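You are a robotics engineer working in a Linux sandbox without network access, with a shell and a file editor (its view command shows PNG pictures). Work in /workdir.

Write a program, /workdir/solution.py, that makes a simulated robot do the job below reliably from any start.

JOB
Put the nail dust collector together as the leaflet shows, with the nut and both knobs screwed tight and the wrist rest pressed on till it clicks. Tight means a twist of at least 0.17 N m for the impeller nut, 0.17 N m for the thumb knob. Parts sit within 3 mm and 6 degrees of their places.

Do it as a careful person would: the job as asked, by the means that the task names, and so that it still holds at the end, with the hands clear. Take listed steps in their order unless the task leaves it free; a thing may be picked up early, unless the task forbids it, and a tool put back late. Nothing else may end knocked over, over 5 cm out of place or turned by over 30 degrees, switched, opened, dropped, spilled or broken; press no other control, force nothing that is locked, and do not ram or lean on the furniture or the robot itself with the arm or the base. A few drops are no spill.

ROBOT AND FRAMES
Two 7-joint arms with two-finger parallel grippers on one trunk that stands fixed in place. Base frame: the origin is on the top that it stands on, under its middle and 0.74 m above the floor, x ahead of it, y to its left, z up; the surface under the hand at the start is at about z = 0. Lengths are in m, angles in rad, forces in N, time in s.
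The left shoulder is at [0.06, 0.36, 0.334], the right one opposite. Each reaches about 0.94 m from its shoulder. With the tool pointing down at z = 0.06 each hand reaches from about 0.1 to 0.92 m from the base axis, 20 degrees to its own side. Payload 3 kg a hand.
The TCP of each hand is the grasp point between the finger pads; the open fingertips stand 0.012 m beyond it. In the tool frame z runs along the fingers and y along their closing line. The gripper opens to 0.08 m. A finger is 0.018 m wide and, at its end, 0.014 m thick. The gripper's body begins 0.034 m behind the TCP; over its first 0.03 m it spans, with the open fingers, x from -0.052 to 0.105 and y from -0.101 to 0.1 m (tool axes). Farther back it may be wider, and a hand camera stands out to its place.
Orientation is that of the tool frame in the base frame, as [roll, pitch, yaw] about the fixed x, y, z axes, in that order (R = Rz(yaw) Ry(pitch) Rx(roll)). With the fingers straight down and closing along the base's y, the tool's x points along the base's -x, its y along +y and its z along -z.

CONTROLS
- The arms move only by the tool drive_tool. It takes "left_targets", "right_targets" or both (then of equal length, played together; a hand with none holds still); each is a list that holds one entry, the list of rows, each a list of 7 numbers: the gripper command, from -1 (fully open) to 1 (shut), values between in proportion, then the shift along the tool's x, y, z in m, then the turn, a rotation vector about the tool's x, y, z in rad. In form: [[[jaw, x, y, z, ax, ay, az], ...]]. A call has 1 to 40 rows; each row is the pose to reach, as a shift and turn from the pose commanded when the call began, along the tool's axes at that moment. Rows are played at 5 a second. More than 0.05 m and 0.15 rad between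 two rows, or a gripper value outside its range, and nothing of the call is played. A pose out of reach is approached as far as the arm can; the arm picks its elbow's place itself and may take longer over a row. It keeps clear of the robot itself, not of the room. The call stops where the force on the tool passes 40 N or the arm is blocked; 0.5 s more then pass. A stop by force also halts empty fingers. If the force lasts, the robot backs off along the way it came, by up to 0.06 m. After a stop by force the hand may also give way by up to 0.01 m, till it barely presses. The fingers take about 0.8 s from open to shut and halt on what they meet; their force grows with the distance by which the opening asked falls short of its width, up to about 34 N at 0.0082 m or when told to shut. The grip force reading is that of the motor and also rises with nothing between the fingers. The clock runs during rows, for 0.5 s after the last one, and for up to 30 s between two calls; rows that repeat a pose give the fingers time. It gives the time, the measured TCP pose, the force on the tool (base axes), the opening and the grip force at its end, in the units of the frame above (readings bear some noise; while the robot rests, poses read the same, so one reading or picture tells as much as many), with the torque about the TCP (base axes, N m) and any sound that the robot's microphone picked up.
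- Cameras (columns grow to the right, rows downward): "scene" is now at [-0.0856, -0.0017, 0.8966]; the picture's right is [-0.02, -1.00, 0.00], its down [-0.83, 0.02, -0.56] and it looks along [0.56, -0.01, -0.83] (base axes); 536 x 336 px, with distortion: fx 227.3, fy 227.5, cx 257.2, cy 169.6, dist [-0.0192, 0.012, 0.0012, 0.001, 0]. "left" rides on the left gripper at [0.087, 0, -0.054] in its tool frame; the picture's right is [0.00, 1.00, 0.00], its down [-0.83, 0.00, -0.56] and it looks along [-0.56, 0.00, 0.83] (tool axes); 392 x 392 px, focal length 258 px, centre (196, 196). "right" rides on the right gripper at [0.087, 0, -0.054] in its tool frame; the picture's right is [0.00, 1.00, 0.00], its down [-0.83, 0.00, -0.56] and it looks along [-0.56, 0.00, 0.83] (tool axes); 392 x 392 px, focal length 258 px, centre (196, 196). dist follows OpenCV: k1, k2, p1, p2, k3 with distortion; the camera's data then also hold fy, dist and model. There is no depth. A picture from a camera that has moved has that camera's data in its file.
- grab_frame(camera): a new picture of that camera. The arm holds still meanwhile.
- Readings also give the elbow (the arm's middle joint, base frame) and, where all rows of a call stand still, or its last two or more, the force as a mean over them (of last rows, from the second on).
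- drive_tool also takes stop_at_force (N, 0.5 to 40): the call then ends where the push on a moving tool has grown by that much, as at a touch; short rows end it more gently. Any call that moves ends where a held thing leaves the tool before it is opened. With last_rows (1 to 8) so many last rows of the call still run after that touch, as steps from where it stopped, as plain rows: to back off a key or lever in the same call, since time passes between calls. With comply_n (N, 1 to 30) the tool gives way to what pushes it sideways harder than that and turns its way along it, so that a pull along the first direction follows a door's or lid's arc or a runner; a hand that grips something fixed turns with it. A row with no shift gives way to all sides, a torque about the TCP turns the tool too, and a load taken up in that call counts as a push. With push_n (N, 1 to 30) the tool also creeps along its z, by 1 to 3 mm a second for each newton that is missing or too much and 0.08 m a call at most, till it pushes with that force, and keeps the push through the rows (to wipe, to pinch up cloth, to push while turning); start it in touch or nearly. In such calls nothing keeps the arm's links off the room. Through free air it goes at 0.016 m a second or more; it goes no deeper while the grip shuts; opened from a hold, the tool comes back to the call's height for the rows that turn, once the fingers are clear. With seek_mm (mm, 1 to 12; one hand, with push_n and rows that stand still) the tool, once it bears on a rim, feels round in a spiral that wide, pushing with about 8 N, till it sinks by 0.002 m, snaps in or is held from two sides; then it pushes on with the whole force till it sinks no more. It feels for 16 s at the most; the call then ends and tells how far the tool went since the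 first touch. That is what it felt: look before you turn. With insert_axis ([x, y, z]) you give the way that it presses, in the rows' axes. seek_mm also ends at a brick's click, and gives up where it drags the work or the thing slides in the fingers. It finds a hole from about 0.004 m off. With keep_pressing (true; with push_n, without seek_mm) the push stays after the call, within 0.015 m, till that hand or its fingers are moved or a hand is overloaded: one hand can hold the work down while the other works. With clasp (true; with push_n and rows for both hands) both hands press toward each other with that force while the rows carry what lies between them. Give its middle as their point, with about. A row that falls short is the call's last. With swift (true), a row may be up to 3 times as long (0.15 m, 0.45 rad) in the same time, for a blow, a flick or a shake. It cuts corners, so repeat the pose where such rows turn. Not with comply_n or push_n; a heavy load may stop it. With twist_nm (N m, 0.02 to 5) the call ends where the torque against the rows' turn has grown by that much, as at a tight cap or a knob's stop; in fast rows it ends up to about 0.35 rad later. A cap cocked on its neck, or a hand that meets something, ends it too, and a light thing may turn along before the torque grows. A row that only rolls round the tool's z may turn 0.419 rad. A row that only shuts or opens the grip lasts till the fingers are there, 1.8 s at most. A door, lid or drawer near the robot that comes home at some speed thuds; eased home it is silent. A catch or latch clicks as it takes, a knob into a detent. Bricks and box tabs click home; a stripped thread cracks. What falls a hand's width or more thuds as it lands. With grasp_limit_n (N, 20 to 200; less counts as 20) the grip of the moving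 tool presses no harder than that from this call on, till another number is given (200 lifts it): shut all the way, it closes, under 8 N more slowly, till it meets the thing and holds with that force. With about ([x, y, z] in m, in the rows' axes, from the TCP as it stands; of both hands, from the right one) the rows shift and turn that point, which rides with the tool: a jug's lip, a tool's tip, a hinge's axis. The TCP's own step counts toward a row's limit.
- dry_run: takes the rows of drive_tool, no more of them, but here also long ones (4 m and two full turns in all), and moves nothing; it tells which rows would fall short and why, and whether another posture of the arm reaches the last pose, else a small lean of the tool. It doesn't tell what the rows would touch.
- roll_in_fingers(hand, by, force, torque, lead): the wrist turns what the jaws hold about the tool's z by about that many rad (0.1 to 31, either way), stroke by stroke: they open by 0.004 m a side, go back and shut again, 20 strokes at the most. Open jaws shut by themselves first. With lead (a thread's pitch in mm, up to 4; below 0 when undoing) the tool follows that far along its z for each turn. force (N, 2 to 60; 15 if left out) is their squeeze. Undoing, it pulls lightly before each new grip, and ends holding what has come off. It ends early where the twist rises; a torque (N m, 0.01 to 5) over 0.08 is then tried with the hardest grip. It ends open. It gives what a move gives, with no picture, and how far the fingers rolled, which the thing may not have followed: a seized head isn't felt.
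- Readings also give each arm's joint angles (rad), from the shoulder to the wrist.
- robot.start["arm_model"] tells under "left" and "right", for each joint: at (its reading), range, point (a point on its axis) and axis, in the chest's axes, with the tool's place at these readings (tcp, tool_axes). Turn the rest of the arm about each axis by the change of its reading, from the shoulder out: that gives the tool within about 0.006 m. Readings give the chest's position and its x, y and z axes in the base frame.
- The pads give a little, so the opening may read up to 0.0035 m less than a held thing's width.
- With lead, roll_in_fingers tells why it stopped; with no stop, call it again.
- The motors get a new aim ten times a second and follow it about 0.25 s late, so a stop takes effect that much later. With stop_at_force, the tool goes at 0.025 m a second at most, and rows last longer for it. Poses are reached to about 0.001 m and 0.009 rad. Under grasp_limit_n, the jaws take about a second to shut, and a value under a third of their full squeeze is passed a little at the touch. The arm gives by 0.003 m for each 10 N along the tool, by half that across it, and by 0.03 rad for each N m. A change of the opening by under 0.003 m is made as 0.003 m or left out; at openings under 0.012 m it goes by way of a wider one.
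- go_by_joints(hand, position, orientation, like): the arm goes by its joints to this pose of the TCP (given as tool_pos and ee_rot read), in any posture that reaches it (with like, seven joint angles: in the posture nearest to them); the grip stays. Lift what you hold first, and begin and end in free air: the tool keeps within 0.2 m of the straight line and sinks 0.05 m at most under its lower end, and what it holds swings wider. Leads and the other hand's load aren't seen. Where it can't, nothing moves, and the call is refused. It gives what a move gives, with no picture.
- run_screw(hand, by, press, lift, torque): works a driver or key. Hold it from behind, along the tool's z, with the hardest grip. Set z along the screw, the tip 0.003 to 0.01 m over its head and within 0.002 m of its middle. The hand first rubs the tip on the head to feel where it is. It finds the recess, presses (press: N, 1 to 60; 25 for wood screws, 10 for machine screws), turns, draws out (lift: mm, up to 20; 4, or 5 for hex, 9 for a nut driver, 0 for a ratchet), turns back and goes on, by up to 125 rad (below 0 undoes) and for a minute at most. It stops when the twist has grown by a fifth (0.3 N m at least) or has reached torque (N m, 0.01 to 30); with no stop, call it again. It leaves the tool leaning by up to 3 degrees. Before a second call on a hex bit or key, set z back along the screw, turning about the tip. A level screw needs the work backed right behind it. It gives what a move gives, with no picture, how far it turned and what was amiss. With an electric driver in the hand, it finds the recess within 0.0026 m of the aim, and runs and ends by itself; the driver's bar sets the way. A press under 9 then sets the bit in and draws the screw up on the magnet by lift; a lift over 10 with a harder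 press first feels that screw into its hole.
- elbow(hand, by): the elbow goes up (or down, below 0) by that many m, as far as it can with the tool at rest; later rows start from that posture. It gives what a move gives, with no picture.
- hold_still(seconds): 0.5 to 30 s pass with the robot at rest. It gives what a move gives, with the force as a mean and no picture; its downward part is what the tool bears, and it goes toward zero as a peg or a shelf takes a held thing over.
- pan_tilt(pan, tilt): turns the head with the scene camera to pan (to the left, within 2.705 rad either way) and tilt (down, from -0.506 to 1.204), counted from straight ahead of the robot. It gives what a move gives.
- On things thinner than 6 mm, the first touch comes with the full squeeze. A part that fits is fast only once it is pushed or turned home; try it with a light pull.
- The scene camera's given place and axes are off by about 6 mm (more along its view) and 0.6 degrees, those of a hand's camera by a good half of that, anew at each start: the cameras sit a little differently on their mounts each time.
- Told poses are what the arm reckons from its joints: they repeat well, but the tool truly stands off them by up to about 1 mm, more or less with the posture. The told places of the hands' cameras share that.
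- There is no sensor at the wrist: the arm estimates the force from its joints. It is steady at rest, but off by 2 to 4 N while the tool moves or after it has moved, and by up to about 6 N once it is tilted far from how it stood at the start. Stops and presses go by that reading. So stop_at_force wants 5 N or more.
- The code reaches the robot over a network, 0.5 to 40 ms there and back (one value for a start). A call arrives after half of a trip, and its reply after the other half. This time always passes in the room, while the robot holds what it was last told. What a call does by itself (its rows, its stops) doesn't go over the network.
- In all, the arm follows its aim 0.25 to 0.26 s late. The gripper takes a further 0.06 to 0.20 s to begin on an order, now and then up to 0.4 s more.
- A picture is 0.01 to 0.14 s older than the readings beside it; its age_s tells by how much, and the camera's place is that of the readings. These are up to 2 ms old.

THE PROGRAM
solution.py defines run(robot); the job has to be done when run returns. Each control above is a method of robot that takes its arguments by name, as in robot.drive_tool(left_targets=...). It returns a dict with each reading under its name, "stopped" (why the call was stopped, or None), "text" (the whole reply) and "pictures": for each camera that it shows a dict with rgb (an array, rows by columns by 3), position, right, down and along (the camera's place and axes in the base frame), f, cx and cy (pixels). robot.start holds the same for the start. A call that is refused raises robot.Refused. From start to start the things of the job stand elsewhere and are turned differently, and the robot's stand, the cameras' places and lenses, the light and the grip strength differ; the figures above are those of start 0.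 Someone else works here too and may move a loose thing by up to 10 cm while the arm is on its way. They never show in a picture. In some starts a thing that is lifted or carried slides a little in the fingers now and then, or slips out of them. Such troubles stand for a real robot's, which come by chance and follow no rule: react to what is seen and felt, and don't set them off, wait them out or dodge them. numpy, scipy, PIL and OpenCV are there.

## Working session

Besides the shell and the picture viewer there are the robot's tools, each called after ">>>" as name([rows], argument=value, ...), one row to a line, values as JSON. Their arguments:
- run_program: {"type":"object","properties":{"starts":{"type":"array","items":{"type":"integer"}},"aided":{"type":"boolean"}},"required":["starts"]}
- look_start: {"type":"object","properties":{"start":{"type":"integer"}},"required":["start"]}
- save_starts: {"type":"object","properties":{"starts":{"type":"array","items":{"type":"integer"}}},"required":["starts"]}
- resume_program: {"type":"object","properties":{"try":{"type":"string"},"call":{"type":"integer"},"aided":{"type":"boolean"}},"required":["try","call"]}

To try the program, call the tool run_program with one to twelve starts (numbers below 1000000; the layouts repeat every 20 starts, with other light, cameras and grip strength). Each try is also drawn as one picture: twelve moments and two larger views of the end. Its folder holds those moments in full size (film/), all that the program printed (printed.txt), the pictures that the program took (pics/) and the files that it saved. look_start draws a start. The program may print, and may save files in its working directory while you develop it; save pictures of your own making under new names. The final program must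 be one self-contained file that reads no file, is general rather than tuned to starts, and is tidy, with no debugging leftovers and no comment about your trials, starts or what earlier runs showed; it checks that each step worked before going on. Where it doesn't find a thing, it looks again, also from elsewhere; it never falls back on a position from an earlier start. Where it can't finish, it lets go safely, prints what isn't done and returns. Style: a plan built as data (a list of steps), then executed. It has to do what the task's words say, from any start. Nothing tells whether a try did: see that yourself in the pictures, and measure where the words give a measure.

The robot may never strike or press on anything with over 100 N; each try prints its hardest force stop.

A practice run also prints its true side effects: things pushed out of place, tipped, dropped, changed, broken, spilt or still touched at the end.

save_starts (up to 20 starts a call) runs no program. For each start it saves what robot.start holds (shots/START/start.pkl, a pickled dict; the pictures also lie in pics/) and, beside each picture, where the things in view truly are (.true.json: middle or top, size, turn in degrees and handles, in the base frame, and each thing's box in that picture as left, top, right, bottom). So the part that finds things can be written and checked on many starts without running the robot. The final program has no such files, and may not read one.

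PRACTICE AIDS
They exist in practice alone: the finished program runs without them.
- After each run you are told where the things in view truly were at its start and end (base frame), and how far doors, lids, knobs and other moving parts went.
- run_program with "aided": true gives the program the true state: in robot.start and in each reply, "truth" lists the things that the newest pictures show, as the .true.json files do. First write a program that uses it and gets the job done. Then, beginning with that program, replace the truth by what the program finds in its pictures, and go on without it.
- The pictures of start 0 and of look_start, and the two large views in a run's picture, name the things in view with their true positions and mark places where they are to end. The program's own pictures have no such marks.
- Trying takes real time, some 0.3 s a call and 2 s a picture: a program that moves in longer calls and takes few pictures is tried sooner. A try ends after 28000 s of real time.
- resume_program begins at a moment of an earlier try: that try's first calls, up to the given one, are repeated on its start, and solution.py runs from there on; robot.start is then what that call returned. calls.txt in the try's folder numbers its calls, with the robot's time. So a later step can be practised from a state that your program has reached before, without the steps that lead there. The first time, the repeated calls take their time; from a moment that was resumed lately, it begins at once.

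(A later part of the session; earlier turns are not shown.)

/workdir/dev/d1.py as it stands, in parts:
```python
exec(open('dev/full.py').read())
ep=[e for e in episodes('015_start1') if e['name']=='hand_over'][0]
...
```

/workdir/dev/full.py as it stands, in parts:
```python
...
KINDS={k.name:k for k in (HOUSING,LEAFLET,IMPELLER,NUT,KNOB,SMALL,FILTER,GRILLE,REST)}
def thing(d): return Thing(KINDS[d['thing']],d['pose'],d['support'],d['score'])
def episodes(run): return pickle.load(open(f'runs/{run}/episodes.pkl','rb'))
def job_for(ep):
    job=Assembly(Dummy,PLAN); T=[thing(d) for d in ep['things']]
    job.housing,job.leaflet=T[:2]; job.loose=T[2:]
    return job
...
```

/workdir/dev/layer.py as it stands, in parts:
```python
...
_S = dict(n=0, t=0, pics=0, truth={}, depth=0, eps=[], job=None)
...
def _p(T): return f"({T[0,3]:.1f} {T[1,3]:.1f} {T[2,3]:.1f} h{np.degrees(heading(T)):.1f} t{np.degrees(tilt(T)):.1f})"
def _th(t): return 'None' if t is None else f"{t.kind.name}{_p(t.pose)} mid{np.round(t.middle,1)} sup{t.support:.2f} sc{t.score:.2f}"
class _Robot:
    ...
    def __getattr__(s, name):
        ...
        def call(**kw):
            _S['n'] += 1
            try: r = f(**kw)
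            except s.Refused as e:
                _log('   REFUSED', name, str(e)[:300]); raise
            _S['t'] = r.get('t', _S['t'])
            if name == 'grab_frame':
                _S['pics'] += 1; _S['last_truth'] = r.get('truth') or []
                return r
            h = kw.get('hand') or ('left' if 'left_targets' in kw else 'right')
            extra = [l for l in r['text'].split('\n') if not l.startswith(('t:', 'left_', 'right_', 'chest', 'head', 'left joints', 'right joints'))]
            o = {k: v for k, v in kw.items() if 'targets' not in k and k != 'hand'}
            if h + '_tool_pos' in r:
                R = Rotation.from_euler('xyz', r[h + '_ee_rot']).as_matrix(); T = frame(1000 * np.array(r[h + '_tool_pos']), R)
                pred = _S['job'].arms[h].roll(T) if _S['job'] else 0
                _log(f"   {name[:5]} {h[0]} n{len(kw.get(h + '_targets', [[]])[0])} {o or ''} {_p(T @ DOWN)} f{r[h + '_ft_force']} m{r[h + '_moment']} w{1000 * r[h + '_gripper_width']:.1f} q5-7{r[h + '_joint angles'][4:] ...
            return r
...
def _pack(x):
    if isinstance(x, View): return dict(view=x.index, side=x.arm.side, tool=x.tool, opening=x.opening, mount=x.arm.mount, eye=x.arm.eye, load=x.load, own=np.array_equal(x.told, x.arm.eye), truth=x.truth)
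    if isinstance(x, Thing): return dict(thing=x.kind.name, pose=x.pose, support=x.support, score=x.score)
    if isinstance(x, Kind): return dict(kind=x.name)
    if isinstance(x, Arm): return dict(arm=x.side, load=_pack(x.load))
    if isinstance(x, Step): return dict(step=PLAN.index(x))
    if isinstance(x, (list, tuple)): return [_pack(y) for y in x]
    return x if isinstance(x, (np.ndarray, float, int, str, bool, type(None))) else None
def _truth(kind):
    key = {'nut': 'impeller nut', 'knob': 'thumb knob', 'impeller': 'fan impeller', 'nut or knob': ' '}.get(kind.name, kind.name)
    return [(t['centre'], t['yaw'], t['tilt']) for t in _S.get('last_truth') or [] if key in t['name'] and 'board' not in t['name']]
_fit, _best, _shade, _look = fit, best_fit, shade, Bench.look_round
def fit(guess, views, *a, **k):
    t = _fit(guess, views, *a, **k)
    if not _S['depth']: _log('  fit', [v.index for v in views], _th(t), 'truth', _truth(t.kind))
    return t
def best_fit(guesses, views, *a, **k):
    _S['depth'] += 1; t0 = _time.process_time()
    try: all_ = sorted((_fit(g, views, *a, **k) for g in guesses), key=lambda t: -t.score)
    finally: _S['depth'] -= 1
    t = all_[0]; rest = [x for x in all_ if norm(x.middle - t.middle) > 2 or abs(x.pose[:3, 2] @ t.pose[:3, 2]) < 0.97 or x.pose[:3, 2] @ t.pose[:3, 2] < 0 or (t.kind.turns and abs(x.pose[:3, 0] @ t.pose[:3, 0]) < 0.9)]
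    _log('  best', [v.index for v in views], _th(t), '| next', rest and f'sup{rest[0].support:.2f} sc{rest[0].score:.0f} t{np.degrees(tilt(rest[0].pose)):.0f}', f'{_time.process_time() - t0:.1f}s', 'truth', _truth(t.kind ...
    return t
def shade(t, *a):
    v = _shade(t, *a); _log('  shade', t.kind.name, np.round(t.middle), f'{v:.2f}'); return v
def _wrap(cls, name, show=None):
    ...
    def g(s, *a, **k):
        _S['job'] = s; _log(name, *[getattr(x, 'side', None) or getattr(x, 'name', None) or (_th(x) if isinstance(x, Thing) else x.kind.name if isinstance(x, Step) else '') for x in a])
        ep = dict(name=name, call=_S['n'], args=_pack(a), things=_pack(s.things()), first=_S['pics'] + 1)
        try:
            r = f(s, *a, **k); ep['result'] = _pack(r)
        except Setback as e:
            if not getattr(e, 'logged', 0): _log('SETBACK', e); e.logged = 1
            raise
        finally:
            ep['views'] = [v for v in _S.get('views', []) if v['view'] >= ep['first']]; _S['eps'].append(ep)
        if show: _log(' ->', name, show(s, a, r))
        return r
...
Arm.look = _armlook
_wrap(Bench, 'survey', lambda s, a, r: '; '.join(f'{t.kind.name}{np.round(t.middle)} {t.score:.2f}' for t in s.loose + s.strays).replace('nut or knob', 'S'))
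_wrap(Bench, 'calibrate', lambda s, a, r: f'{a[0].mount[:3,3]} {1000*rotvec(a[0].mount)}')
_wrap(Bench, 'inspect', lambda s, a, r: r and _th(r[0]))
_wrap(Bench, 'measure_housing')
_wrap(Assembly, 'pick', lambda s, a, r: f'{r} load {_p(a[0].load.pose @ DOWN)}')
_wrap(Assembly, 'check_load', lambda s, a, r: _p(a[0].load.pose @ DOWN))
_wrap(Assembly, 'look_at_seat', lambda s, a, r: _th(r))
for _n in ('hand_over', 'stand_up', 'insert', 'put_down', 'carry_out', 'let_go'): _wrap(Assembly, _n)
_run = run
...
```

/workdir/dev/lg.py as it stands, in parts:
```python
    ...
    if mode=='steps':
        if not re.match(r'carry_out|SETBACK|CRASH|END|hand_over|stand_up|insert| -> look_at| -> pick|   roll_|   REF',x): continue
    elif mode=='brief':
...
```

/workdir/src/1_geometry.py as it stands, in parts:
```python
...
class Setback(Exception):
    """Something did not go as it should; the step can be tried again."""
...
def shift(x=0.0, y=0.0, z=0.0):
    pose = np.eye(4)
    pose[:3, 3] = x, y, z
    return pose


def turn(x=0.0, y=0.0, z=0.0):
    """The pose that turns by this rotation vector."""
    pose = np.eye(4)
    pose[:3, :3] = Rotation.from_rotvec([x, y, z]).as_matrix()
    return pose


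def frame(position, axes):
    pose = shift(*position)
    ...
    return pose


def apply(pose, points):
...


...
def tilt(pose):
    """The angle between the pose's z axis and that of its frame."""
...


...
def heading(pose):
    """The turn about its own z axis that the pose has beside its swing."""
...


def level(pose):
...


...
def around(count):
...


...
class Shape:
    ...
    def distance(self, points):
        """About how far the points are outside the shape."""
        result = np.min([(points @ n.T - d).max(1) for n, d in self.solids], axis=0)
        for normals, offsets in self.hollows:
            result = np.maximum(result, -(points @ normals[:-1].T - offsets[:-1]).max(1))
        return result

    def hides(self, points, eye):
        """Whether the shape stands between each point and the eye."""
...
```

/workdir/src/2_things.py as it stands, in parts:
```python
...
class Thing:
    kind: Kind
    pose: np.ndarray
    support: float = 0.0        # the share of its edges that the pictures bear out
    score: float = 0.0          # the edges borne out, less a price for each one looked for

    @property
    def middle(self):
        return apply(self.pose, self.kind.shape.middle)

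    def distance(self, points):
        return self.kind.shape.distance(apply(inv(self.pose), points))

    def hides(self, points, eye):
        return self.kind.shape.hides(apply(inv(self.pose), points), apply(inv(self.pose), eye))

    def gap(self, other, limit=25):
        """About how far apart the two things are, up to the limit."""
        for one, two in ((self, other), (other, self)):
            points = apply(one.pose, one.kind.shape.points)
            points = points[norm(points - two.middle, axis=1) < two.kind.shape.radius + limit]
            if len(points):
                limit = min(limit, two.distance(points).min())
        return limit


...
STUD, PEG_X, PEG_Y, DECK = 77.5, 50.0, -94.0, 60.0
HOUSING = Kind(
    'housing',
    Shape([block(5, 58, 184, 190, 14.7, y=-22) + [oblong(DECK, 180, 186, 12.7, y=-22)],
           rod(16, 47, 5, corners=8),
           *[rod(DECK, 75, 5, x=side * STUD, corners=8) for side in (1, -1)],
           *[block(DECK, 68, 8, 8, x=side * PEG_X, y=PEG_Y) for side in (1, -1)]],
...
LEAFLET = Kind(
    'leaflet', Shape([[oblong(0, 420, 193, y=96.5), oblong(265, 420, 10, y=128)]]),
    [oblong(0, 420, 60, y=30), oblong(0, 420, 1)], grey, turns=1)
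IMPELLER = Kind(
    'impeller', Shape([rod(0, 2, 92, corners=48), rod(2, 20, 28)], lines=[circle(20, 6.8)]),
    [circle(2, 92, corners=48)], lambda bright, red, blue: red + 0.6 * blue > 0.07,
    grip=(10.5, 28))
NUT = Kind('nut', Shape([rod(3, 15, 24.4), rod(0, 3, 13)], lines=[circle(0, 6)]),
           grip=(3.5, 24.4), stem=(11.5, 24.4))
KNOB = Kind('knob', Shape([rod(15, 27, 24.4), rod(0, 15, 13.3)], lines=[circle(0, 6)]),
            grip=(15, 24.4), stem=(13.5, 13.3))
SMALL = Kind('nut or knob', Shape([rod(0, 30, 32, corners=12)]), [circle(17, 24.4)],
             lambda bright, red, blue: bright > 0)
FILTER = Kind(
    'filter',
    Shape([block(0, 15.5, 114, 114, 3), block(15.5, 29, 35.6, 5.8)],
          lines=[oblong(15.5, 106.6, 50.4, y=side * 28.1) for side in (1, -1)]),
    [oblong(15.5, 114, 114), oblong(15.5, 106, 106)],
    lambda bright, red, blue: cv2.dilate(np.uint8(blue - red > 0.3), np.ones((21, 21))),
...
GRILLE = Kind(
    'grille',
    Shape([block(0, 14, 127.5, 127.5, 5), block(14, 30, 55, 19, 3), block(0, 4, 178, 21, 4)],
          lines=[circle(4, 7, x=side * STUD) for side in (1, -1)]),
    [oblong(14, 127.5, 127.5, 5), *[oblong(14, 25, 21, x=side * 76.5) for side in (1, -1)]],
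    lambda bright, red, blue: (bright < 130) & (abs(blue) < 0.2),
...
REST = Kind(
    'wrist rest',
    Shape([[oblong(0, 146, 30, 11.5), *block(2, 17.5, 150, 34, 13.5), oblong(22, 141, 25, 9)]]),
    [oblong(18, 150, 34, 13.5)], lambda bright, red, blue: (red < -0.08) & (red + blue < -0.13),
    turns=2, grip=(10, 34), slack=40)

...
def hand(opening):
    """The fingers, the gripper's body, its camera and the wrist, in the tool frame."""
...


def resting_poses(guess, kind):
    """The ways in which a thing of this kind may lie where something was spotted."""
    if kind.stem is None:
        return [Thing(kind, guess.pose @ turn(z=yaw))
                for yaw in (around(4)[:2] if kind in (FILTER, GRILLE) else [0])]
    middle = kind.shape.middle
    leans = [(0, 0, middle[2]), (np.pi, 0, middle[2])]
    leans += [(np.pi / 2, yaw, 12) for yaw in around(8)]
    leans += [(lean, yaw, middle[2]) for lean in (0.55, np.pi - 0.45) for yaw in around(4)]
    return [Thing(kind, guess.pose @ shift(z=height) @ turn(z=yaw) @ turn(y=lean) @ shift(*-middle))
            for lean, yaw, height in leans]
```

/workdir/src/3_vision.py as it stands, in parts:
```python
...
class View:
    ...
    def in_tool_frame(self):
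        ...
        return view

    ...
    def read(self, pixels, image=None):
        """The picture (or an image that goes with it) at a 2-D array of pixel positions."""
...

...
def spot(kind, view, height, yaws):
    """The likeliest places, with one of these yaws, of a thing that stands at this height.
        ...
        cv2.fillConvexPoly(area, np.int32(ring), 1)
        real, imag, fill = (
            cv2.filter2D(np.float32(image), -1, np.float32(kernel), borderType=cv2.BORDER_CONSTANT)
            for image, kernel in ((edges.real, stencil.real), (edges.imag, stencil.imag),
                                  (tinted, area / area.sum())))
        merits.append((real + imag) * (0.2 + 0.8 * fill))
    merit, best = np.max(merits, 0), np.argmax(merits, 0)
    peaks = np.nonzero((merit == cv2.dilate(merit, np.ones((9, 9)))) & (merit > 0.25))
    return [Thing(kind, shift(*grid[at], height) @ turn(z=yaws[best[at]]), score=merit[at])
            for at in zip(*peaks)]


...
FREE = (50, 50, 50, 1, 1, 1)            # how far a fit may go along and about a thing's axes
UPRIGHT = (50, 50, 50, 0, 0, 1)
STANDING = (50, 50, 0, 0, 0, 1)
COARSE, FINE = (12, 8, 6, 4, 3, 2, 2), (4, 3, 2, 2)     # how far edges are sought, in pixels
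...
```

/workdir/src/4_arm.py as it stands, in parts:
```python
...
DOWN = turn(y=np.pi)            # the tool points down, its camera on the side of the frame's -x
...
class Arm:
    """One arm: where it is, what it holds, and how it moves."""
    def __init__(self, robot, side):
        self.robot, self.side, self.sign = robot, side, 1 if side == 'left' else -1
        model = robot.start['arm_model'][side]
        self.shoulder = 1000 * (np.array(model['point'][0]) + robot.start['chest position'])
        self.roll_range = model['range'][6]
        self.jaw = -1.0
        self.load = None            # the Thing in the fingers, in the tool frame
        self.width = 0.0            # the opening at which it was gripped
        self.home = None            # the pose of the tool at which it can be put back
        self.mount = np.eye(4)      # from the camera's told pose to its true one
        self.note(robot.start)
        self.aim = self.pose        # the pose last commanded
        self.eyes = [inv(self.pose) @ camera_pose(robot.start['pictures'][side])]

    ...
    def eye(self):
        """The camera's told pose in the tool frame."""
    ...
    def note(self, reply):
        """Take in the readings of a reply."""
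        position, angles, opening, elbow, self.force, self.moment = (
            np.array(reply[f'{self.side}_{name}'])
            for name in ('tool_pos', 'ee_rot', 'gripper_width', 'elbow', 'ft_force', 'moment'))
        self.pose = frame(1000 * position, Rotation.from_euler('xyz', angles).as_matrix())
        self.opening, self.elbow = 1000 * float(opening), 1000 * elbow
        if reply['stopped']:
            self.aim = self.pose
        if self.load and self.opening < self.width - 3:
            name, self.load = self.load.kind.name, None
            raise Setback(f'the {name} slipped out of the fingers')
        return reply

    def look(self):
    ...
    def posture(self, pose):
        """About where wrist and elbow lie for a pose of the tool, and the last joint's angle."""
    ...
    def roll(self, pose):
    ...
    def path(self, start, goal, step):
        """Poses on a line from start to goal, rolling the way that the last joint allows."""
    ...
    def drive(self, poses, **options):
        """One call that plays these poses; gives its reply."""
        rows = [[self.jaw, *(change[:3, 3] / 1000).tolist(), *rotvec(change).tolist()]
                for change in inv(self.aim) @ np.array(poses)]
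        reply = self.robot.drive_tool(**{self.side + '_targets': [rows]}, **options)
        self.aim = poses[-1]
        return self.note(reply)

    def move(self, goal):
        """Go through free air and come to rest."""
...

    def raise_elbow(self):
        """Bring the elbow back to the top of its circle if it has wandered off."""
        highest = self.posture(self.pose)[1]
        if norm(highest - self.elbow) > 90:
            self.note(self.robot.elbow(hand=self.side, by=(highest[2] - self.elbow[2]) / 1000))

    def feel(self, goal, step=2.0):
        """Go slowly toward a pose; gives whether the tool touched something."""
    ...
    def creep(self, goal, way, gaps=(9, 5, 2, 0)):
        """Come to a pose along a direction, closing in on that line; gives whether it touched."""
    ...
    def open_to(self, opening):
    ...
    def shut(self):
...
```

```bash
cd /workdir && cp -r src dev/src_v1 && grep -h -o "changed by as much as was asked.*" runs/00[5-9]*/printed.txt runs/01[01]*/printed.txt | sort | uniq -c | sort -rn | head -3; cat > src/5_job.py <<'EOF'


# ---------------------------------------------------------------- the bench

STATIONS = [                    # where the cameras look down from: first, and when looking again
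    [('left', 550, 290), ('right', 520, -60), ('right', 550, -350)],
    [('left', 440, 420), ('left', 620, 140), ('right', 620, -180), ('right', 440, -480)],
    [('left', 620, 430), ('left', 450, 130), ('right', 450, -170), ('right', 620, -500)]]
SEEN = 0.5                      # the support from which a fit is trusted


class Bench:
    """What stands where, and how the arms look at it and move about in it."""

    def __init__(self, robot):
        self.arms = {side: Arm(robot, side) for side in ('left', 'right')}
        self.housing = self.leaflet = None
        self.loose = []             # Things that were spotted on the table in the last survey
        self.doubtful = []          # and what else might be a part, there or on the housing
        self.fitted = []            # Things that are assembled, in the housing's frame
        self.dice = np.random.default_rng(0)

    def things(self, but=None):
        """Everything that is known, less what lies at the place of the given thing."""
        fixed = [thing for thing in (self.housing, self.leaflet) if thing]
        loose = [thing for thing in self.loose if but is None or but.distance(thing.middle) > 8]
        return fixed + loose + self.assembled()

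    def assembled(self):
        return [Thing(part.kind, self.housing.pose @ part.pose) for part in self.fitted]

    def over_housing(self, thing):
        return bool(self.housing.distance([*thing.middle[:2], 8]) < 0)

    def other(self, arm):
        return self.arms['left' if arm.side == 'right' else 'right']

    def arm_for(self, point):
        """Gives the arm nearest to a point, with the other one out of its way."""
        arm = min(self.arms.values(), key=lambda arm: norm(arm.shoulder - point))
        self.park(self.other(arm))
        return arm

    # -- moving about

    def clearance(self, arm, pose, things, opening=None):
        """About how far the arm stays from table and things: as it is, or empty at this opening."""
        bodies = [Thing(hand(round(opening or arm.opening)), pose)]
        if arm.load and not opening:
            bodies.append(Thing(arm.load.kind, pose @ arm.load.pose))
        forearm = np.linspace(*arm.posture(pose)[:2], 8)
        lowest = min(apply(body.pose, body.kind.shape.points)[:, 2].min() for body in bodies)
        return min(lowest + 1, *[thing.distance(forearm).min() - 70 for thing in things],
                   *[body.gap(thing) for body in bodies for thing in things], 25)

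    def choose(self, arm, options, things):
        """Of (cost, tool pose, opening, note), the pose and note with the best room for its cost."""
        best, best_worth = None, -np.inf
        for cost, pose, opening, note in sorted(options, key=lambda option: option[0]):
            if 8 - cost <= best_worth:
                break
            room = 8 if arm.reaches(pose) else 0
            for back in (0, 15, 40):
                if room > 1.5:
                    room = min(room, self.clearance(arm, pose @ shift(z=-back), things, opening))
            if room > 1.5 and room - cost > best_worth:
                best, best_worth = (pose, note), room - cost
        return best

    def travel(self, arm, goal, but=None):
        """Go to a pose in free air by the lowest way that is clear."""
        things, start = self.things(but), arm.aim
        needed = min(12, *[self.clearance(arm, pose, things) - 1 for pose in (start, goal)])
        ways = [(0, 0)] * int(norm(goal[:2, 3] - start[:2, 3]) < 30)
        for height, out in ways + [(80, 0), (125, 0), (170, 0), (230, 0), (260, 80), (340, 80)]:
            stops = [start, *[shift(out, 0, max(height - pose[2, 3], 0)) @ pose
                              for pose in (start, goal)], goal]
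            legs = [leg for leg in zip(stops, stops[1:]) if not np.allclose(*leg, atol=1e-3)]
            if all(self.clearance(arm, pose, things) >= needed
                   for leg in legs for pose in arm.path(*leg, 20)):
                for _, stop in legs:
                    arm.move(stop)
                    arm.raise_elbow()
                return
        raise Setback(f'there is no clear way for the {arm.side} arm')

    def park(self, arm):
        self.travel(arm, shift(470, arm.sign * 470, 330) @ DOWN)

    # -- looking

    def survey(self, stations, kinds):
        """Look at the whole table from above; find housing, leaflet and parts of these kinds."""
        views = []
        for side, group in itertools.groupby(stations, key=lambda station: station[0]):
            arm = self.arms[side]
            self.park(self.other(arm)) if self.housing else None
            arm.open_to(80)
            for _, x, y in group:
                camera = frame([x, y, 440], np.array([[0, 1, 0], [1, 0, 0], [0, 0, -1]]))
                self.travel(arm, camera @ inv(arm.eye))
                views.append(arm.look())
            self.park(arm)

        def spotted(kind, height, yaws):
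            return sorted((thing for view in views for thing in spot(kind, view, height, yaws)),
                          key=lambda thing: -thing.score)

        def standing(kind, yaws, others=()):
            guesses = spotted(kind, 0, yaws)[:3]
            if not guesses:
                raise Setback(f'the {kind.name} is not to be seen')
            return best_fit(guesses, views, others, STANDING, COARSE[2:])

        self.housing = standing(HOUSING, around(90))
        self.leaflet = standing(LEAFLET, np.pi / 2 + np.linspace(-0.7, 0.7, 29), [self.housing])
        self.loose, self.doubtful = [], []
        for kind, stray in itertools.product(dict.fromkeys(kinds), (False, True)):
            found, count = [], kinds.count(kind)
            for thing in spotted(kind, DECK - 10 if stray else 3,
                                 around(72)[:36] if kind.turns else [0.0]):
                if (self.over_housing(thing) == stray and len(found) < 2 * count
                        and all(other.distance(thing.middle) > 5 for other in found + self.loose)
                        and not any(other.hides(thing.middle[None], thing.seen_from)[0]
                                    for other in [self.leaflet] + [self.housing] * (not stray))):
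                    found.append(thing)
            sure = 0 if stray else count
            self.loose += found[:sure]
            self.doubtful += found[sure:]
        return views

    def look_round(self, arm, point, height, but=None):
        """Three pictures of a point from as many sides, with the tool upright over it."""
        things, phase = self.things(but), self.dice.uniform(0, 0.26)
        for rise in (0, 25, 50, 100):
            ring = [shift(*point) @ shift(z=height + rise) @ turn(z=phase + yaw) @ DOWN
                    for yaw in around(24)]
            ring = [pose for pose in ring if arm.reaches(pose)
                    and self.clearance(arm, pose, things) > 10
                    and not any(thing.hides([point + [0, 0, 6]], (pose @ arm.eye)[:3, 3])[0]
                                for thing in (self.housing, self.leaflet))]
            if len(ring) >= 7:
                break
        else:
            return []
        ring.sort(key=arm.roll, reverse=bool(arm.roll(arm.aim) > np.mean(arm.roll_range)))
        views = []
        for sixth in (1, 3, 5):
            self.travel(arm, ring[len(ring) * sixth // 6], but)
            views.append(arm.look())
        return views

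    def measure_housing(self, views, extra=(), calibrate=False):
        if not views:
            raise Setback('there is no room for a close look at the housing')
        others = [thing for thing in self.things() if thing is not self.housing] + list(extra)
        on_table = Thing(HOUSING, shift(z=-self.housing.pose[2, 3]) @ self.housing.pose)
        housing = fit(on_table, views, others, STANDING, calibrate=calibrate)
        if min(housing.support, 1.3 * fit(housing, views[-1:], others, reaches=()).support) < SEEN:
            raise Setback('the housing is not where it was')
        self.housing = housing

    def calibrate(self, arm):
        """Find how the camera sits on the hand, from pictures of the housing."""
        arm.mount = np.eye(4)
        over = apply(self.housing.pose, [0, -15, DECK])
        views = self.look_round(arm, over, 130) + self.look_round(arm, over, 60)
        for _ in range(2):
            self.measure_housing(views, calibrate=True)
        self.park(arm)

    def identify(self, guess, views):
        """Gives the loose part that close pictures show where something was spotted, or None."""
        others, stray = self.things(but=guess), self.over_housing(guess)
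        kinds = (NUT, KNOB) if guess.kind is SMALL else (guess.kind,)
        found = [best_fit(resting_poses(guess, kind, stray), views, others) for kind in kinds]
        part = max(found, key=lambda thing: thing.score)
        if guess.kind is SMALL:
            kind = KNOB if shade(part, views, others) < 0.4 else NUT
            part = best_fit([way for thing in found for way in both_ways_up(thing, kind)],
                            views, others, reaches=COARSE[2:])
            if tilt(part.pose) < 0.15:
                part = fit(Thing(kind, level(part.pose)), views, others, UPRIGHT, FINE)
        if part.support > SEEN and all(norm(other.middle - part.middle) > 10 for other in
                                       self.assembled() if other.kind is part.kind):
            return part


# ---------------------------------------------------------------- handling the parts

PLAY = 12                       # how much wider than a part the fingers open to go round it
LEANS = np.radians([0, 15, -15, 30, -30, 45, -45, 60, -60, 75, -75, 90])
SHELVES = [(0, PEG_Y, DECK), (75, -86, DECK), (-75, -86, DECK)]     # level places on the housing


def grip_pose(kind, lean=0.0, bank=0.0, along=0.0, by_stem=False):
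    """The tool's pose in a part's frame, with the fingers as deep on it as they may go."""
    reach, width = kind.stem if by_stem else kind.grip
    depth = 8 * abs(np.cos(lean)) + 9 * abs(np.sin(lean)) + (width + PLAY) / 2 * abs(bank)
    depth = min(depth, 9) if kind.stem and not by_stem else depth
    pads = shift(along, 0, reach - depth) if by_stem else shift(along, 0, reach + depth) @ DOWN
    return pads @ turn(y=lean) @ turn(x=bank) @ shift(z=-4)


def spins(kind):
    return [turn(z=angle) for angle in around(kind.turns or 24)]


class Handler(Bench):
    """Finding the parts and getting them into the fingers, upright and in line."""

    def __init__(self, robot):
        super().__init__(robot)
        self.wanted = []            # the kinds of the parts that are still to be fitted
        self.judged = []            # where close looks were taken, and the kind that each showed

    def survey_for_parts(self, stations):
        """Survey the table for the wanted parts, the large ones first."""
        return self.survey(stations, [kind for kind in self.wanted if not kind.stem]
                           + [SMALL for kind in self.wanted if kind.stem])

    def promise(self, guess, kind, views):
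        """How likely it is that something spotted is a part of this kind."""
        worth = guess.score - 0.4 * self.over_housing(guess)
        for arm in self.arms.values():
            if arm.lost_at is not None:
                worth += 0.6 * np.exp(-(norm(arm.lost_at[:2] - guess.middle[:2]) / 90) ** 2)
        verdicts = [seen for at, seen in self.judged if norm(at[:2] - guess.middle[:2]) < 12]
        if verdicts:
            return worth + (1 if verdicts[-1] is kind else -1)
        return worth - 0.2 * (guess.kind is SMALL
                              and (shade(guess, views, []) < 0.45) != (kind is KNOB))

    def find(self, kind, hint=None):
        """Gives the arm to use, a part of this kind and close pictures of it."""
        for stations in [None] * bool(hint) + STATIONS:
            guesses = [hint]
            if stations:
                views = self.survey_for_parts(stations)
                guesses = [thing for thing in self.loose + self.doubtful
                           if thing.kind is (SMALL if kind.stem else kind)]
                guesses.sort(key=lambda thing: -self.promise(thing, kind, views))
            for guess in guesses[:4]:
                arm = self.arm_for(guess.middle)
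                close = self.look_round(arm, guess.middle, 60 + 0.3 * guess.kind.shape.radius, guess)
                part = self.identify(guess, close) if close else None
                self.judged.append((guess.middle, part and part.kind))
                if part and part.kind is kind:
                    return arm, part, close
        raise Setback(f'the {kind.name} is not to be found')

    def placings(self, arm, load, place, opening):
        """The ways to hold a load at a place, as options for choose."""
        for spin in spins(load.kind):
            pose = place @ spin @ inv(load.pose)
            yield 0.5 * abs(arm.roll(pose) - np.mean(arm.roll_range)), pose, opening, place

    def shelving(self, arm, load):
        """The tool's pose and the place for standing a nut or knob on the housing, or None."""
        for shelf in SHELVES:
            options = self.placings(arm, load, self.housing.pose @ shift(*shelf),
                                    load.kind.grip[1] + PLAY)
            choice = self.choose(arm, options, self.things())
            if choice:
                return choice

    def grasps(self, arm, part):
        """The ways to take a part, as options for choose; each notes turn, grip and width."""
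        kind = part.kind
        if not kind.stem:
            ways = itertools.product([False], [0], (0, 0.2, -0.2) if kind.turns else [0],
                                     set(np.linspace(-1, 1, 5) * kind.slack))
        else:
            ways = [(by_stem, lean, 0, 0) for by_stem in (False, True) for lean in LEANS
                    if lean >= 0 or not by_stem]
        for by_stem, lean, bank, along in ways:
            grip, width = grip_pose(kind, lean, bank, along, by_stem), (kind.stem if by_stem else kind.grip)[1]
            poses = [(spin, part.pose @ spin @ grip) for spin in spins(kind)]
            poses = [(spin, pose) for spin, pose in poses if tilt(pose @ DOWN) < 0.85]
            if poses and (by_stem or abs(lean) < 0.6 or self.shelving(arm, Thing(kind, inv(grip)))):
                for spin, pose in poses:
                    cost = (4 * tilt(pose @ DOWN) + 3 * abs(pose[2, 1]) + 15 * abs(bank)
                            + 0.06 * abs(along) + 0.2 * abs(arm.roll(pose) - arm.roll(arm.aim))
                            + (12 if by_stem else 3 * (lean != 0) + 4 * abs(lean)))
                    yield cost, pose, width + PLAY, (spin, grip, width)

    def pick(self, arm, part, views):
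        """Take a part up; gives the tool's pose in its frame."""
        kind, others = part.kind, self.things(but=part)
        choice = self.choose(arm, self.grasps(arm, part), others)
        if choice is None:
            raise Setback(f'there is no room to grip the {kind.name}')
        pose, (spin, grip, width) = choice
        arm.open_to(width + PLAY + 30)
        self.travel(arm, pose @ shift(z=-40), but=part)
        last = arm.look()
        part = fit(part, [*views, last], others, UPRIGHT if tilt(part.pose) < 1e-3 else FREE, FINE)
        if fit(part, [last], others, reaches=()).support < 0.6 * SEEN:
            raise Setback(f'the {kind.name} is not where it was')
        pose = part.pose @ spin @ grip
        arm.open_to(width + PLAY)
        if arm.creep(pose, pose[:3, 2], gaps=(20, 9, 4, 0)):
            if norm(arm.pose[:3, 3] - pose[:3, 3]) > 5:
                raise Setback(f'the fingers met something on their way to the {kind.name}')
            arm.move(arm.aim @ shift(z=-1.5))
        self.grasp(arm, Thing(kind, part.pose @ spin), grip, width)
        arm.home, arm.lost_at = arm.pose, None
        self.loose = [thing for thing in self.loose if thing in others]
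        arm.move(shift(z=30) @ arm.aim)
        return grip

    def grasp(self, arm, part, grip, width):
        """Shut the fingers on a part and reckon how it lies between them."""
        arm.shut()
        if abs(arm.opening - (width - 1)) > 2.5:
            arm.open_to(width + PLAY)
            raise Setback(f'the fingers did not close on the {part.kind.name} as they should')
        held, pads = inv(arm.pose) @ part.pose, grip[:3, 3]
        x, _, z = apply(held, pads)
        pitch = np.arctan2(held[0, 2], held[2, 2])
        arm.load = Thing(part.kind, shift(x, 0, z) @ turn(y=pitch) @ shift(*-pads))
        arm.width = arm.opening

    def check_load(self, arm, views):
        """See whether the load has slid in the fingers, and reckon anew how it lies."""
        views, load = [view.in_tool_frame() for view in views], arm.load
        kept = fit(load, views, freedom=(0.7, 2, 0.7, 0, 0, 0.02), reaches=COARSE[2:])
        guesses = [Thing(load.kind, shift(z=slide) @ turn(y=pitch) @ kept.pose)
                   for slide in (0, 3, 6, 9) for pitch in (0, 0.15, -0.15)]
        slid = best_fit(guesses, views, freedom=(2, 2, 10, 0, 0.2, 0.02), reaches=COARSE[1:])
        if slid.support > max(kept.support + 0.12, SEEN):
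            x, _, z = slid.pose[:3, 3]
            pitch = np.arctan2(slid.pose[0, 2], slid.pose[2, 2])
            arm.load = Thing(load.kind, shift(x, 0, z) @ turn(y=pitch))

    def put_down(self, arm):
        """Lower the load at its home till it stands, and let go."""
        self.travel(arm, shift(z=30) @ arm.home)
        arm.feel(shift(z=-12) @ arm.home)
        arm.move(shift(z=0.5) @ arm.aim)
        arm.open_to(arm.opening + PLAY)
        arm.move(arm.aim @ shift(z=-40))

    def hand_over(self, giver):
        """Pass a nut or knob that is held by its foot to the other hand; gives that arm."""
        taker, kind = self.other(giver), giver.load.kind
        place = shift(560, 0, 200) @ turn(x=-taker.sign * np.pi / 2)
        options = [(cost + 2 * tilt(pose @ DOWN) + 2 * (1 - pose[2, 0]), pose, *rest) for cost, pose, *rest
                   in self.placings(giver, giver.load, place, giver.opening)]
        choice = self.choose(giver, options, self.things())
        if choice is None:
            raise Setback(f'there is no room to hand the {kind.name} over')
        self.travel(giver, choice[0])
        self.check_load(giver, [giver.look()])
        part, width, options = giver.pose @ giver.load.pose, kind.grip[1], []
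        for spin, lean in itertools.product(spins(kind), LEANS[:5]):
            grip = grip_pose(kind, lean) 
            pose = part @ spin @ grip @ shift(z=-1.5)
            cost = abs(lean) + 0.3 * abs(taker.roll(pose) - np.mean(taker.roll_range))
            options.append((cost, pose, width + 1.5 * PLAY, (spin, grip)))
        giving_hand = Thing(hand(round(giver.opening)), giver.pose)
        choice = self.choose(taker, options, self.things() + [giving_hand])
        if choice is None:
            raise Setback(f'there is no room to take the {kind.name} over')
        pose, (spin, grip) = choice
        taker.open_to(width + 1.5 * PLAY)
        self.travel(taker, pose @ shift(z=-120))
        try:
            taker.move(pose @ shift(z=-30))
            if taker.creep(pose, pose[:3, 2]) and norm(taker.pose[:3, 3] - pose[:3, 3]) > 3:
                raise Setback(f'the hands met while passing the {kind.name}')
            self.grasp(taker, Thing(kind, part @ spin), grip, width)
        except Setback:
            taker.move(pose @ shift(z=-120))
            self.park(taker)
            raise
        taker.home = None
        giver.open_to(giver.opening + 2 * PLAY)
        giver.move(shift(*-100 * part[:3, 2]) @ giver.aim)
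        self.park(giver)
        return taker

    def stand_up(self, arm):
        """Stand the nut or knob that an arm holds on the housing; gives it as it stands."""
        choice = self.shelving(arm, arm.load)
        if choice is None:
            raise Setback(f'there is no room to stand the {arm.load.kind.name} up')
        arm.home, place = choice
        self.put_down(arm)
        return Thing(SMALL, place)

    def fetch(self, kind):
        """Gives the arm that holds a part of this kind ready to go on."""
        hint = None
        for _ in range(3):
            arm, part, views = self.find(kind, hint)
            grip = self.pick(arm, part, views)
            if not kind.stem or (tilt(part.pose) < 1e-3 and np.allclose(grip, grip_pose(kind))):
                return arm
            by_stem = grip[2, 2] > -1e-3
            hint = self.stand_up(self.hand_over(arm) if by_stem else arm)
        raise Setback(f'the {kind.name} will not stand upright')

    def let_go(self):
        """Put down whatever is held, and take the hands out of the way."""
        for arm in sorted(self.arms.values(), key=lambda arm: arm.load is not None):
            for _ in range(3):
                try:
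                    arm.back_off()
                    if arm.load:
                        self.stand_up(arm) if arm.home is None else self.put_down(arm)
                    self.park(arm)
                    break
                except Setback as setback:
                    print(f'while letting go: {setback}')


# ---------------------------------------------------------------- fitting the parts

class Assembly(Handler):
    """Setting the parts on their seats, making them fast and checking them."""

    def __init__(self, robot):
        super().__init__(robot)
        self.calibrated = False
        self.offered = False        # whether the part of the step in hand has been over its seat

    def insert(self, arm, step):
        """Set the load on its seat and let go; gives the part as it then stands."""
        kind, self.offered = step.kind, True
        over = apply(self.housing.pose, [*step.seat[:2], step.entry + 15])
        views = self.look_round(arm, over, 20 + arm.load.pose[2, 3])
        self.measure_housing(views)
        self.check_load(arm, views)
        place = self.housing.pose @ shift(*step.seat[:2], step.rests + 2)
        choice = self.choose(arm, self.placings(arm, arm.load, place, arm.opening + 8), self.things())
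        if choice is None:
            raise Setback(f'there is no room to set the {kind.name} on its seat')
        pose, depth = shift(z=-2) @ choice[0], step.entry - step.rests
        above = shift(z=depth + 1.5) @ pose
        self.travel(arm, shift(z=18) @ above)
        offsets = np.mgrid[-3:3.1:0.2, -3:3.1:0.2].reshape(2, -1).T
        chances, gaps = np.exp(-norm(offsets, axis=1) ** 2 / 2), (10, 6, 3, 1, 0)
        for _ in range(24):
            touched = (arm.creep(shift(*offsets[chances.argmax()]) @ above, (0, 0, -1), gaps)
                       or arm.feel(shift(z=pose[2, 3] - 6 - arm.aim[2, 3]) @ arm.aim, step=1.5))
            *aside, height = arm.pose[:3, 3] - pose[:3, 3]
            if not touched or height < -4:
                raise Setback(f'the {kind.name} missed its seat')
            if height < 0.45 * min(depth, 6):
                part = Thing(kind, arm.pose @ arm.load.pose)
                arm.open_to(arm.opening + 8)
                return part
            chances *= 1 - 0.85 * np.exp(-(norm(offsets - aside, axis=1) / 0.65) ** 4)
            arm.move(shift(z=max(above[2, 3] + 3 - arm.aim[2, 3], 7)) @ arm.aim)
            gaps = (2, 1, 0)
        raise Setback(f'the {kind.name} does not find its seat')

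    def look_at_seat(self, arm, step):
        """Gives the step's part if it is seen in line with its seat and over it by less than usual."""
        kind = step.kind
        arm.back_off()
        arm.open_to(80)
        guesses = [Thing(kind, self.housing.pose @ shift(*step.seat[:2], height))
                   for height in sorted({step.seat[2], step.rests, step.entry})]
        self.loose.append(guesses[-1])
        views = self.look_round(arm, apply(self.housing.pose, [*step.seat[:2], step.entry + 20]),
                                45 + 0.3 * kind.shape.radius)
        self.loose.pop()
        self.measure_housing(views, extra=guesses[:1])
        guesses = [Thing(kind, self.housing.pose @ shift(*step.seat[:2], height))
                   for height in sorted({step.seat[2], step.rests, step.entry})]
        if kind.stem:
            guesses = [way for guess in guesses for way in both_ways_up(guess, kind)]
        part = best_fit(guesses, views, self.things(), reaches=COARSE[1:])
        off = inv(self.housing.pose @ shift(*step.seat)) @ part.pose
        in_line = (norm(apply(off, kind.shape.middle)[:2]) < 2.5 and tilt(off) < 0.1
                   and abs(heading(off)) * (kind.turns > 0) < 0.08)
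        if part.support > 0.9 * SEEN and in_line and -3.5 < off[2, 3] < step.rests - step.seat[2] + 2:
            return part

    def carry_out(self, step):
        """Do a step, going on from wherever it has come to."""
        if not self.calibrated:
            self.survey_for_parts(STATIONS[0])
            for arm in self.arms.values():
                self.calibrate(arm)
            self.calibrated = True
        part = None
        if self.offered:
            self.survey_for_parts(STATIONS[0])
            arm = self.arm_for(apply(self.housing.pose, step.seat))
            part = self.look_at_seat(arm, step)
        if part is None:
            arm = self.fetch(step.kind)
            part = self.insert(arm, step)
        if step.fasten:
            step.fasten(self, arm, step, part)
        part = self.look_at_seat(arm, step)
        if part is None or part.pose[2, 3] > step.seat[2] + 2:
            raise Setback(f'the {step.kind.name} does not sit as it should')
        self.fitted.append(Thing(step.kind, shift(*step.seat)))

    def begin(self, steps):
        """Make ready for the first of the steps that remain."""
        self.wanted, self.offered = [step.kind for step in steps], False
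        for arm in self.arms.values():
            arm.lost_at, arm.sounds = None, []


PITCH = 1.0                     # of the threads
TIGHT, FIRM = 0.2, 0.4          # N m; the twist that shows a screw is tight, and the most it gets


def screw_tight(job, arm, step, part):
    """Turn a nut or knob down till the wrist feels it tight, and then give it a firm stroke."""
    kind, width = step.kind, step.kind.grip[1]

    def grip_at(xy, height):
        upright = shift(*xy, max(height, step.seat[2] + 0.5)) @ turn(z=heading(arm.aim @ DOWN))
        return upright @ grip_pose(kind)

    pose = grip_at(apply(part.pose, [0, 0, 5])[:2], part.pose[2, 3])
    if norm(arm.pose[:3, 3] - pose[:3, 3]) > 15:
        arm.open_to(width + PLAY)
        job.travel(arm, shift(z=30) @ pose)
    if arm.creep(pose, (0, 0, -1), gaps=(0,)) and arm.pose[2, 3] > pose[2, 3] + 3:
        raise Setback(f'the fingers met something on their way to the {kind.name}')
    for turned in np.arange(0, 60, 12):
        if arm.roll_in_fingers(width, by=12, force=15, torque=TIGHT, lead=PITCH):
            arm.roll_in_fingers(width, by=1, force=60, torque=FIRM)
            return
        arm.move(grip_at(arm.aim[:2, 3], part.pose[2, 3] - PITCH * (turned + 12) / (2 * np.pi)))
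    raise Setback(f'the {kind.name} does not get tight')


def press_home(job, arm, step, part):
    """Press on a part with shut fingers, harder and harder, till it clicks."""
    for along in (0, 35, -35):
        arm.back_off()
        arm.shut()
        top = job.housing.pose @ shift(*step.seat) @ shift(along, 0, 2 * step.kind.shape.middle[2])
        pose = min((top @ spin @ DOWN @ shift(z=-12) for spin in spins(step.kind)),
                   key=lambda pose: abs(arm.roll(pose) - np.mean(arm.roll_range)))
        job.travel(arm, shift(z=18) @ pose)
        if not arm.feel(shift(z=-5) @ pose):
            raise Setback(f'the {step.kind.name} is not where it was')
        for force in (14, 20, 25, 30):
            arm.drive([arm.aim] * 8, push_n=force)
            if any(word in sound for sound in arm.sounds for word in ('snap', 'click')):
                return
    raise Setback(f'the {step.kind.name} does not click')


# ---------------------------------------------------------------- the plan

@dataclass
class Step:
    name: str
    kind: Kind
    seat: tuple                 # where the part belongs, in the housing's frame
    entry: float                # the height at which it meets the rim of its seat
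    rests: float                # the height at which it is let go, before it is made fast
    fasten: Optional[Callable] = None


PLAN = [
    Step('impeller on the shaft', IMPELLER, (0, 0, 16), entry=47, rests=16),
    Step('impeller nut tight', NUT, (0, 0, 36), entry=47, rests=42, fasten=screw_tight),
    Step('filter in its pocket', FILTER, (0, 0, 54), entry=60, rests=54),
    Step('grille over the studs', GRILLE, (0, 0, 60), entry=75, rests=60),
    Step('first knob tight', KNOB, (STUD, 0, 64), entry=75, rests=70, fasten=screw_tight),
    Step('second knob tight', KNOB, (-STUD, 0, 64), entry=75, rests=70, fasten=screw_tight),
    Step('wrist rest clicked on', REST, (0, PEG_Y, 60), entry=68, rests=63.5, fasten=press_home),
]
TRIES = 6


def run(robot):
    job = Assembly(robot)
    for number, step in enumerate(PLAN):
        job.begin(PLAN[number:])
        for _ in range(TRIES):
            try:
                job.carry_out(step)
                break
            except Setback as setback:
                print(f'{step.name}: {setback}')
                job.let_go()
        else:
            print('Not done: ' + ', '.join(step.name for step in PLAN[number:]))
            return
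    job.let_go()
    print('The dust collector is put together.')
EOF
python3 - <<'EOF'
def sub(f,a,b,n=1):
    s=open(f).read(); assert s.count(a)>=1,(f,a); open(f,'w').write(s.replace(a,b) if n==0 else s.replace(a,b,n))
A='src/4_arm.py'; T='src/2_things.py'; V='src/3_vision.py'; G='src/1_geometry.py'; L='dev/layer.py'
sub(A,"""        self.mount = np.eye(4) ""","""        self.lost_at = None         # where a load last slipped out
        self.sounds = []            # what was heard while it moved
        self.mount = np.eye(4) """)
sub(A,"""        if reply['stopped']:
            self.aim = self.pose
        if self.load and self.opening < self.width - 3:
            name, self.load = self.load.kind.name, None
            raise Setback(f'the {name} slipped out of the fingers')
        return reply
""","""        self.sounds += [line for line in reply['text'].splitlines() if line.startswith('heard')]
        if reply['stopped']:
            self.aim = self.pose
        if self.load and self.opening < self.width - 3:
            name, self.load, self.lost_at = self.load.kind.name, None, self.pose[:3, 3]
            raise Setback(f'the {name} slipped out of the fingers')
        return reply

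    def order(self, control, **arguments):
        \"\"\"Call a control that moves this arm; gives its reply.\"\"\"
        try:
            return getattr(self.robot, control)(**arguments)
        except self.robot.Refused as refusal:
            raise Setback(f'the {self.side} arm refused: {refusal}') from refusal
""")
sub(A,"self.robot.drive_tool(**{self.side + '_targets': [rows]}, **options)","self.order('drive_tool', **{self.side + '_targets': [rows]}, **options)")
sub(A,"self.note(self.robot.elbow(hand=self.side, by=(highest[2] - self.elbow[2]) / 1000))","rise = float(highest[2] - self.elbow[2]) / 1000\n            self.note(self.order('elbow', hand=self.side, by=max(rise, 0.01)))")
sub(A,"""    def raise_elbow(self):""","""    def back_off(self):
        \"\"\"Lift the tool off whatever it may be touching.\"\"\"
        if self.pose[2, 3] < 130:
            self.drive([shift(z=rise) @ self.aim for rise in (20, 40, 40)])
            self.aim = self.pose

    def raise_elbow(self):""")
s=open(A).read()+'''
    def roll_in_fingers(self, width, **arguments):
        """Turn a thing of this width stroke by stroke; gives whether its twist ended that."""
        reply = self.note(self.order('roll_in_fingers', hand=self.side, **arguments))
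        self.aim, self.jaw = self.pose, float(np.clip(1 - self.opening / 40, -1, 1))
        if self.opening < width - 3:
            self.open_to(width + 12)
            raise Setback('the fingers found nothing to turn')
        return 'rose to the torque' in reply['text']
'''
open(A,'w').write(s)
sub(G,"(points @ n.T - d).max(1) for","(points @ n.T - d).max(-1) for")
sub(G,"offsets[:-1]).max(1))","offsets[:-1]).max(-1))")
sub(T,"grip=(10, 34), slack=40","grip=(11.5, 34), slack=40")
sub(T,"""less a price for each one looked for
""","""less a price for each one looked for
    seen_from: np.ndarray = None
""")
s=open(T).read(); s=s[:s.index('def resting_poses')]+'''def resting_poses(guess, kind, stray):
    """The ways in which a part may lie where something was spotted; a stray at any height."""
    middle, leans = kind.shape.middle, [(0, 0)]
    if kind.stem:
        leans += [(np.pi, 0), *itertools.product([np.pi / 2], around(8)),
                  *itertools.product([0.55, np.pi - 0.45], around(4))]
    elif kind is IMPELLER and stray:
        leans += itertools.product([0.6], around(8))
    sight = np.array([0, 0, 1]) if guess.seen_from is None else guess.seen_from - guess.middle
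    rises = range(-30, 21, 10) if stray and guess.seen_from is not None else [0]
    return [Thing(kind, shift(*rise * sight / sight[2]) @ guess.pose
                  @ shift(z=12 if lean == np.pi / 2 else middle[2])
                  @ turn(z=yaw + quarter) @ turn(y=lean) @ shift(*-middle))
            for rise in rises for lean, yaw in leans
            for quarter in (around(4)[:2] if kind in (FILTER, GRILLE) else [0])]


def both_ways_up(thing, kind):
    """A nut or knob with its knurled head where this one has it, either way up."""
    head = thing.pose @ shift(z=2 * thing.kind.shape.middle[2] - 6)
    return [Thing(kind, head @ turn(y=angle) @ shift(z=6 - 2 * kind.shape.middle[2]))
            for angle in (0, np.pi)]
'''
open(T,'w').write(s)
sub(V,"""turn(z=yaws[best[at]]), score=merit[at])
            for at in zip(*peaks)]""","""turn(z=yaws[best[at]]), score=merit[at],
                  seen_from=view.camera[:3, 3]) for at in zip(*peaks)]""")
sub(L,"s.loose + s.strays","s.loose + s.doubtful")
sub(L,"_wrap(Bench, 'inspect', lambda s, a, r: r and _th(r[0]))","_wrap(Bench, 'identify', lambda s, a, r: _th(r))")
sub(L,"f'{r} load {_p(a[0].load.pose @ DOWN)}'","f'load {_p(a[0].load.pose @ DOWN)}'")
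sub(L,"return dict(thing=x.kind.name, pose=x.pose, support=x.support, score=x.score)","return dict(thing=x.kind.name, pose=x.pose, support=x.support, score=x.score, seen_from=x.seen_from)")
sub(L,"things=_pack(s.things()),","things=_pack(s.things()), fitted=_pack(s.fitted),")
sub(L,"_wrap(Assembly, 'check_load', lambda s, a, r: _p(a[0].load.pose @ DOWN))","""def _inhand(s, a, r):
    arm = a[0]; T = [t for t in _truth(arm.load.kind) if norm(1000 * np.array(t[0]) - arm.pose[:3, 3]) < 70]
    x = _fit(arm.load, [v.in_tool_frame() for v in a[1]], freedom=(3, 2, 0, 0, 0, 0.02), reaches=COARSE[2:])
    return _p(arm.load.pose @ DOWN) + f' xfit {x.pose[:2, 3] - arm.load.pose[:2, 3]} {x.support:.2f}' + ''.join(f' trueoff {apply(inv(arm.pose), 1000 * np.array(t[0])) - arm.load.middle} tilt {t[2]}' for t in T)
_wrap(Assembly, 'check_load', _inhand)
_wrap(Assembly, 'insert', lambda s, a, r: f"{r.kind.name} after {_S['n'] - _S['eps'][-1]['call']} calls, off {(r.pose[:3, 3] - apply(s.housing.pose, [*a[1].seat[:2], a[1].rests])) @ a[0].pose[:3, :3]} grip {_S.get('grip')}")""")
sub(L,"'stand_up', 'insert', ","'stand_up', ")
sub(L,"            h = kw.get('hand')","            _S['grip'] = max(r.get('right_grip_force', 0), _S.get('grip', 0))\n            h = kw.get('hand')")
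sub(L,"e[:(110 if name","e[:(200 if name")
sub('dev/full.py',"d['support'],d['score'])","d['support'],d['score'],d.get('seen_from'))")
sub('dev/full.py',"Assembly(Dummy,PLAN)","Assembly(Dummy)")
sub('dev/full.py',"job.loose=T[2:]","job.fitted=[thing(d) for d in ep.get('fitted',[])]; job.loose=T[2:len(T)-len(job.fitted)]")
sub('dev/lg.py',"carry_out|SETBACK|CRASH|END|hand_over|stand_up|insert| -> look_at| -> pick|   roll_|   REF","carry_out|SETBACK|CRASH|END|hand_over|stand_up| -> insert| -> look_at| -> ident| -> check|   REF")
EOF
dev/build.sh dev/layer.py
```

```text
      5 changed by as much as was asked; the commanded pose now lies on the row's line, as far along as t
      1 changed by as much as was asked; the commanded pose now lies on the row's line, as far along as the tool got ["stopped in row 9 (right hand): the force on the tool changed by as much as was asked; the commanded pose now lies on the row's line, as far along as the tool got"]
      1 changed by as much as was asked; the commanded pose now lies on the row's line, as far along as the tool got ["stopped in row 5 (right hand): the force on the tool changed by as much as was asked; the commanded pose now lies on the row's line, as far along as the tool got"]
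1354 solution.py
```

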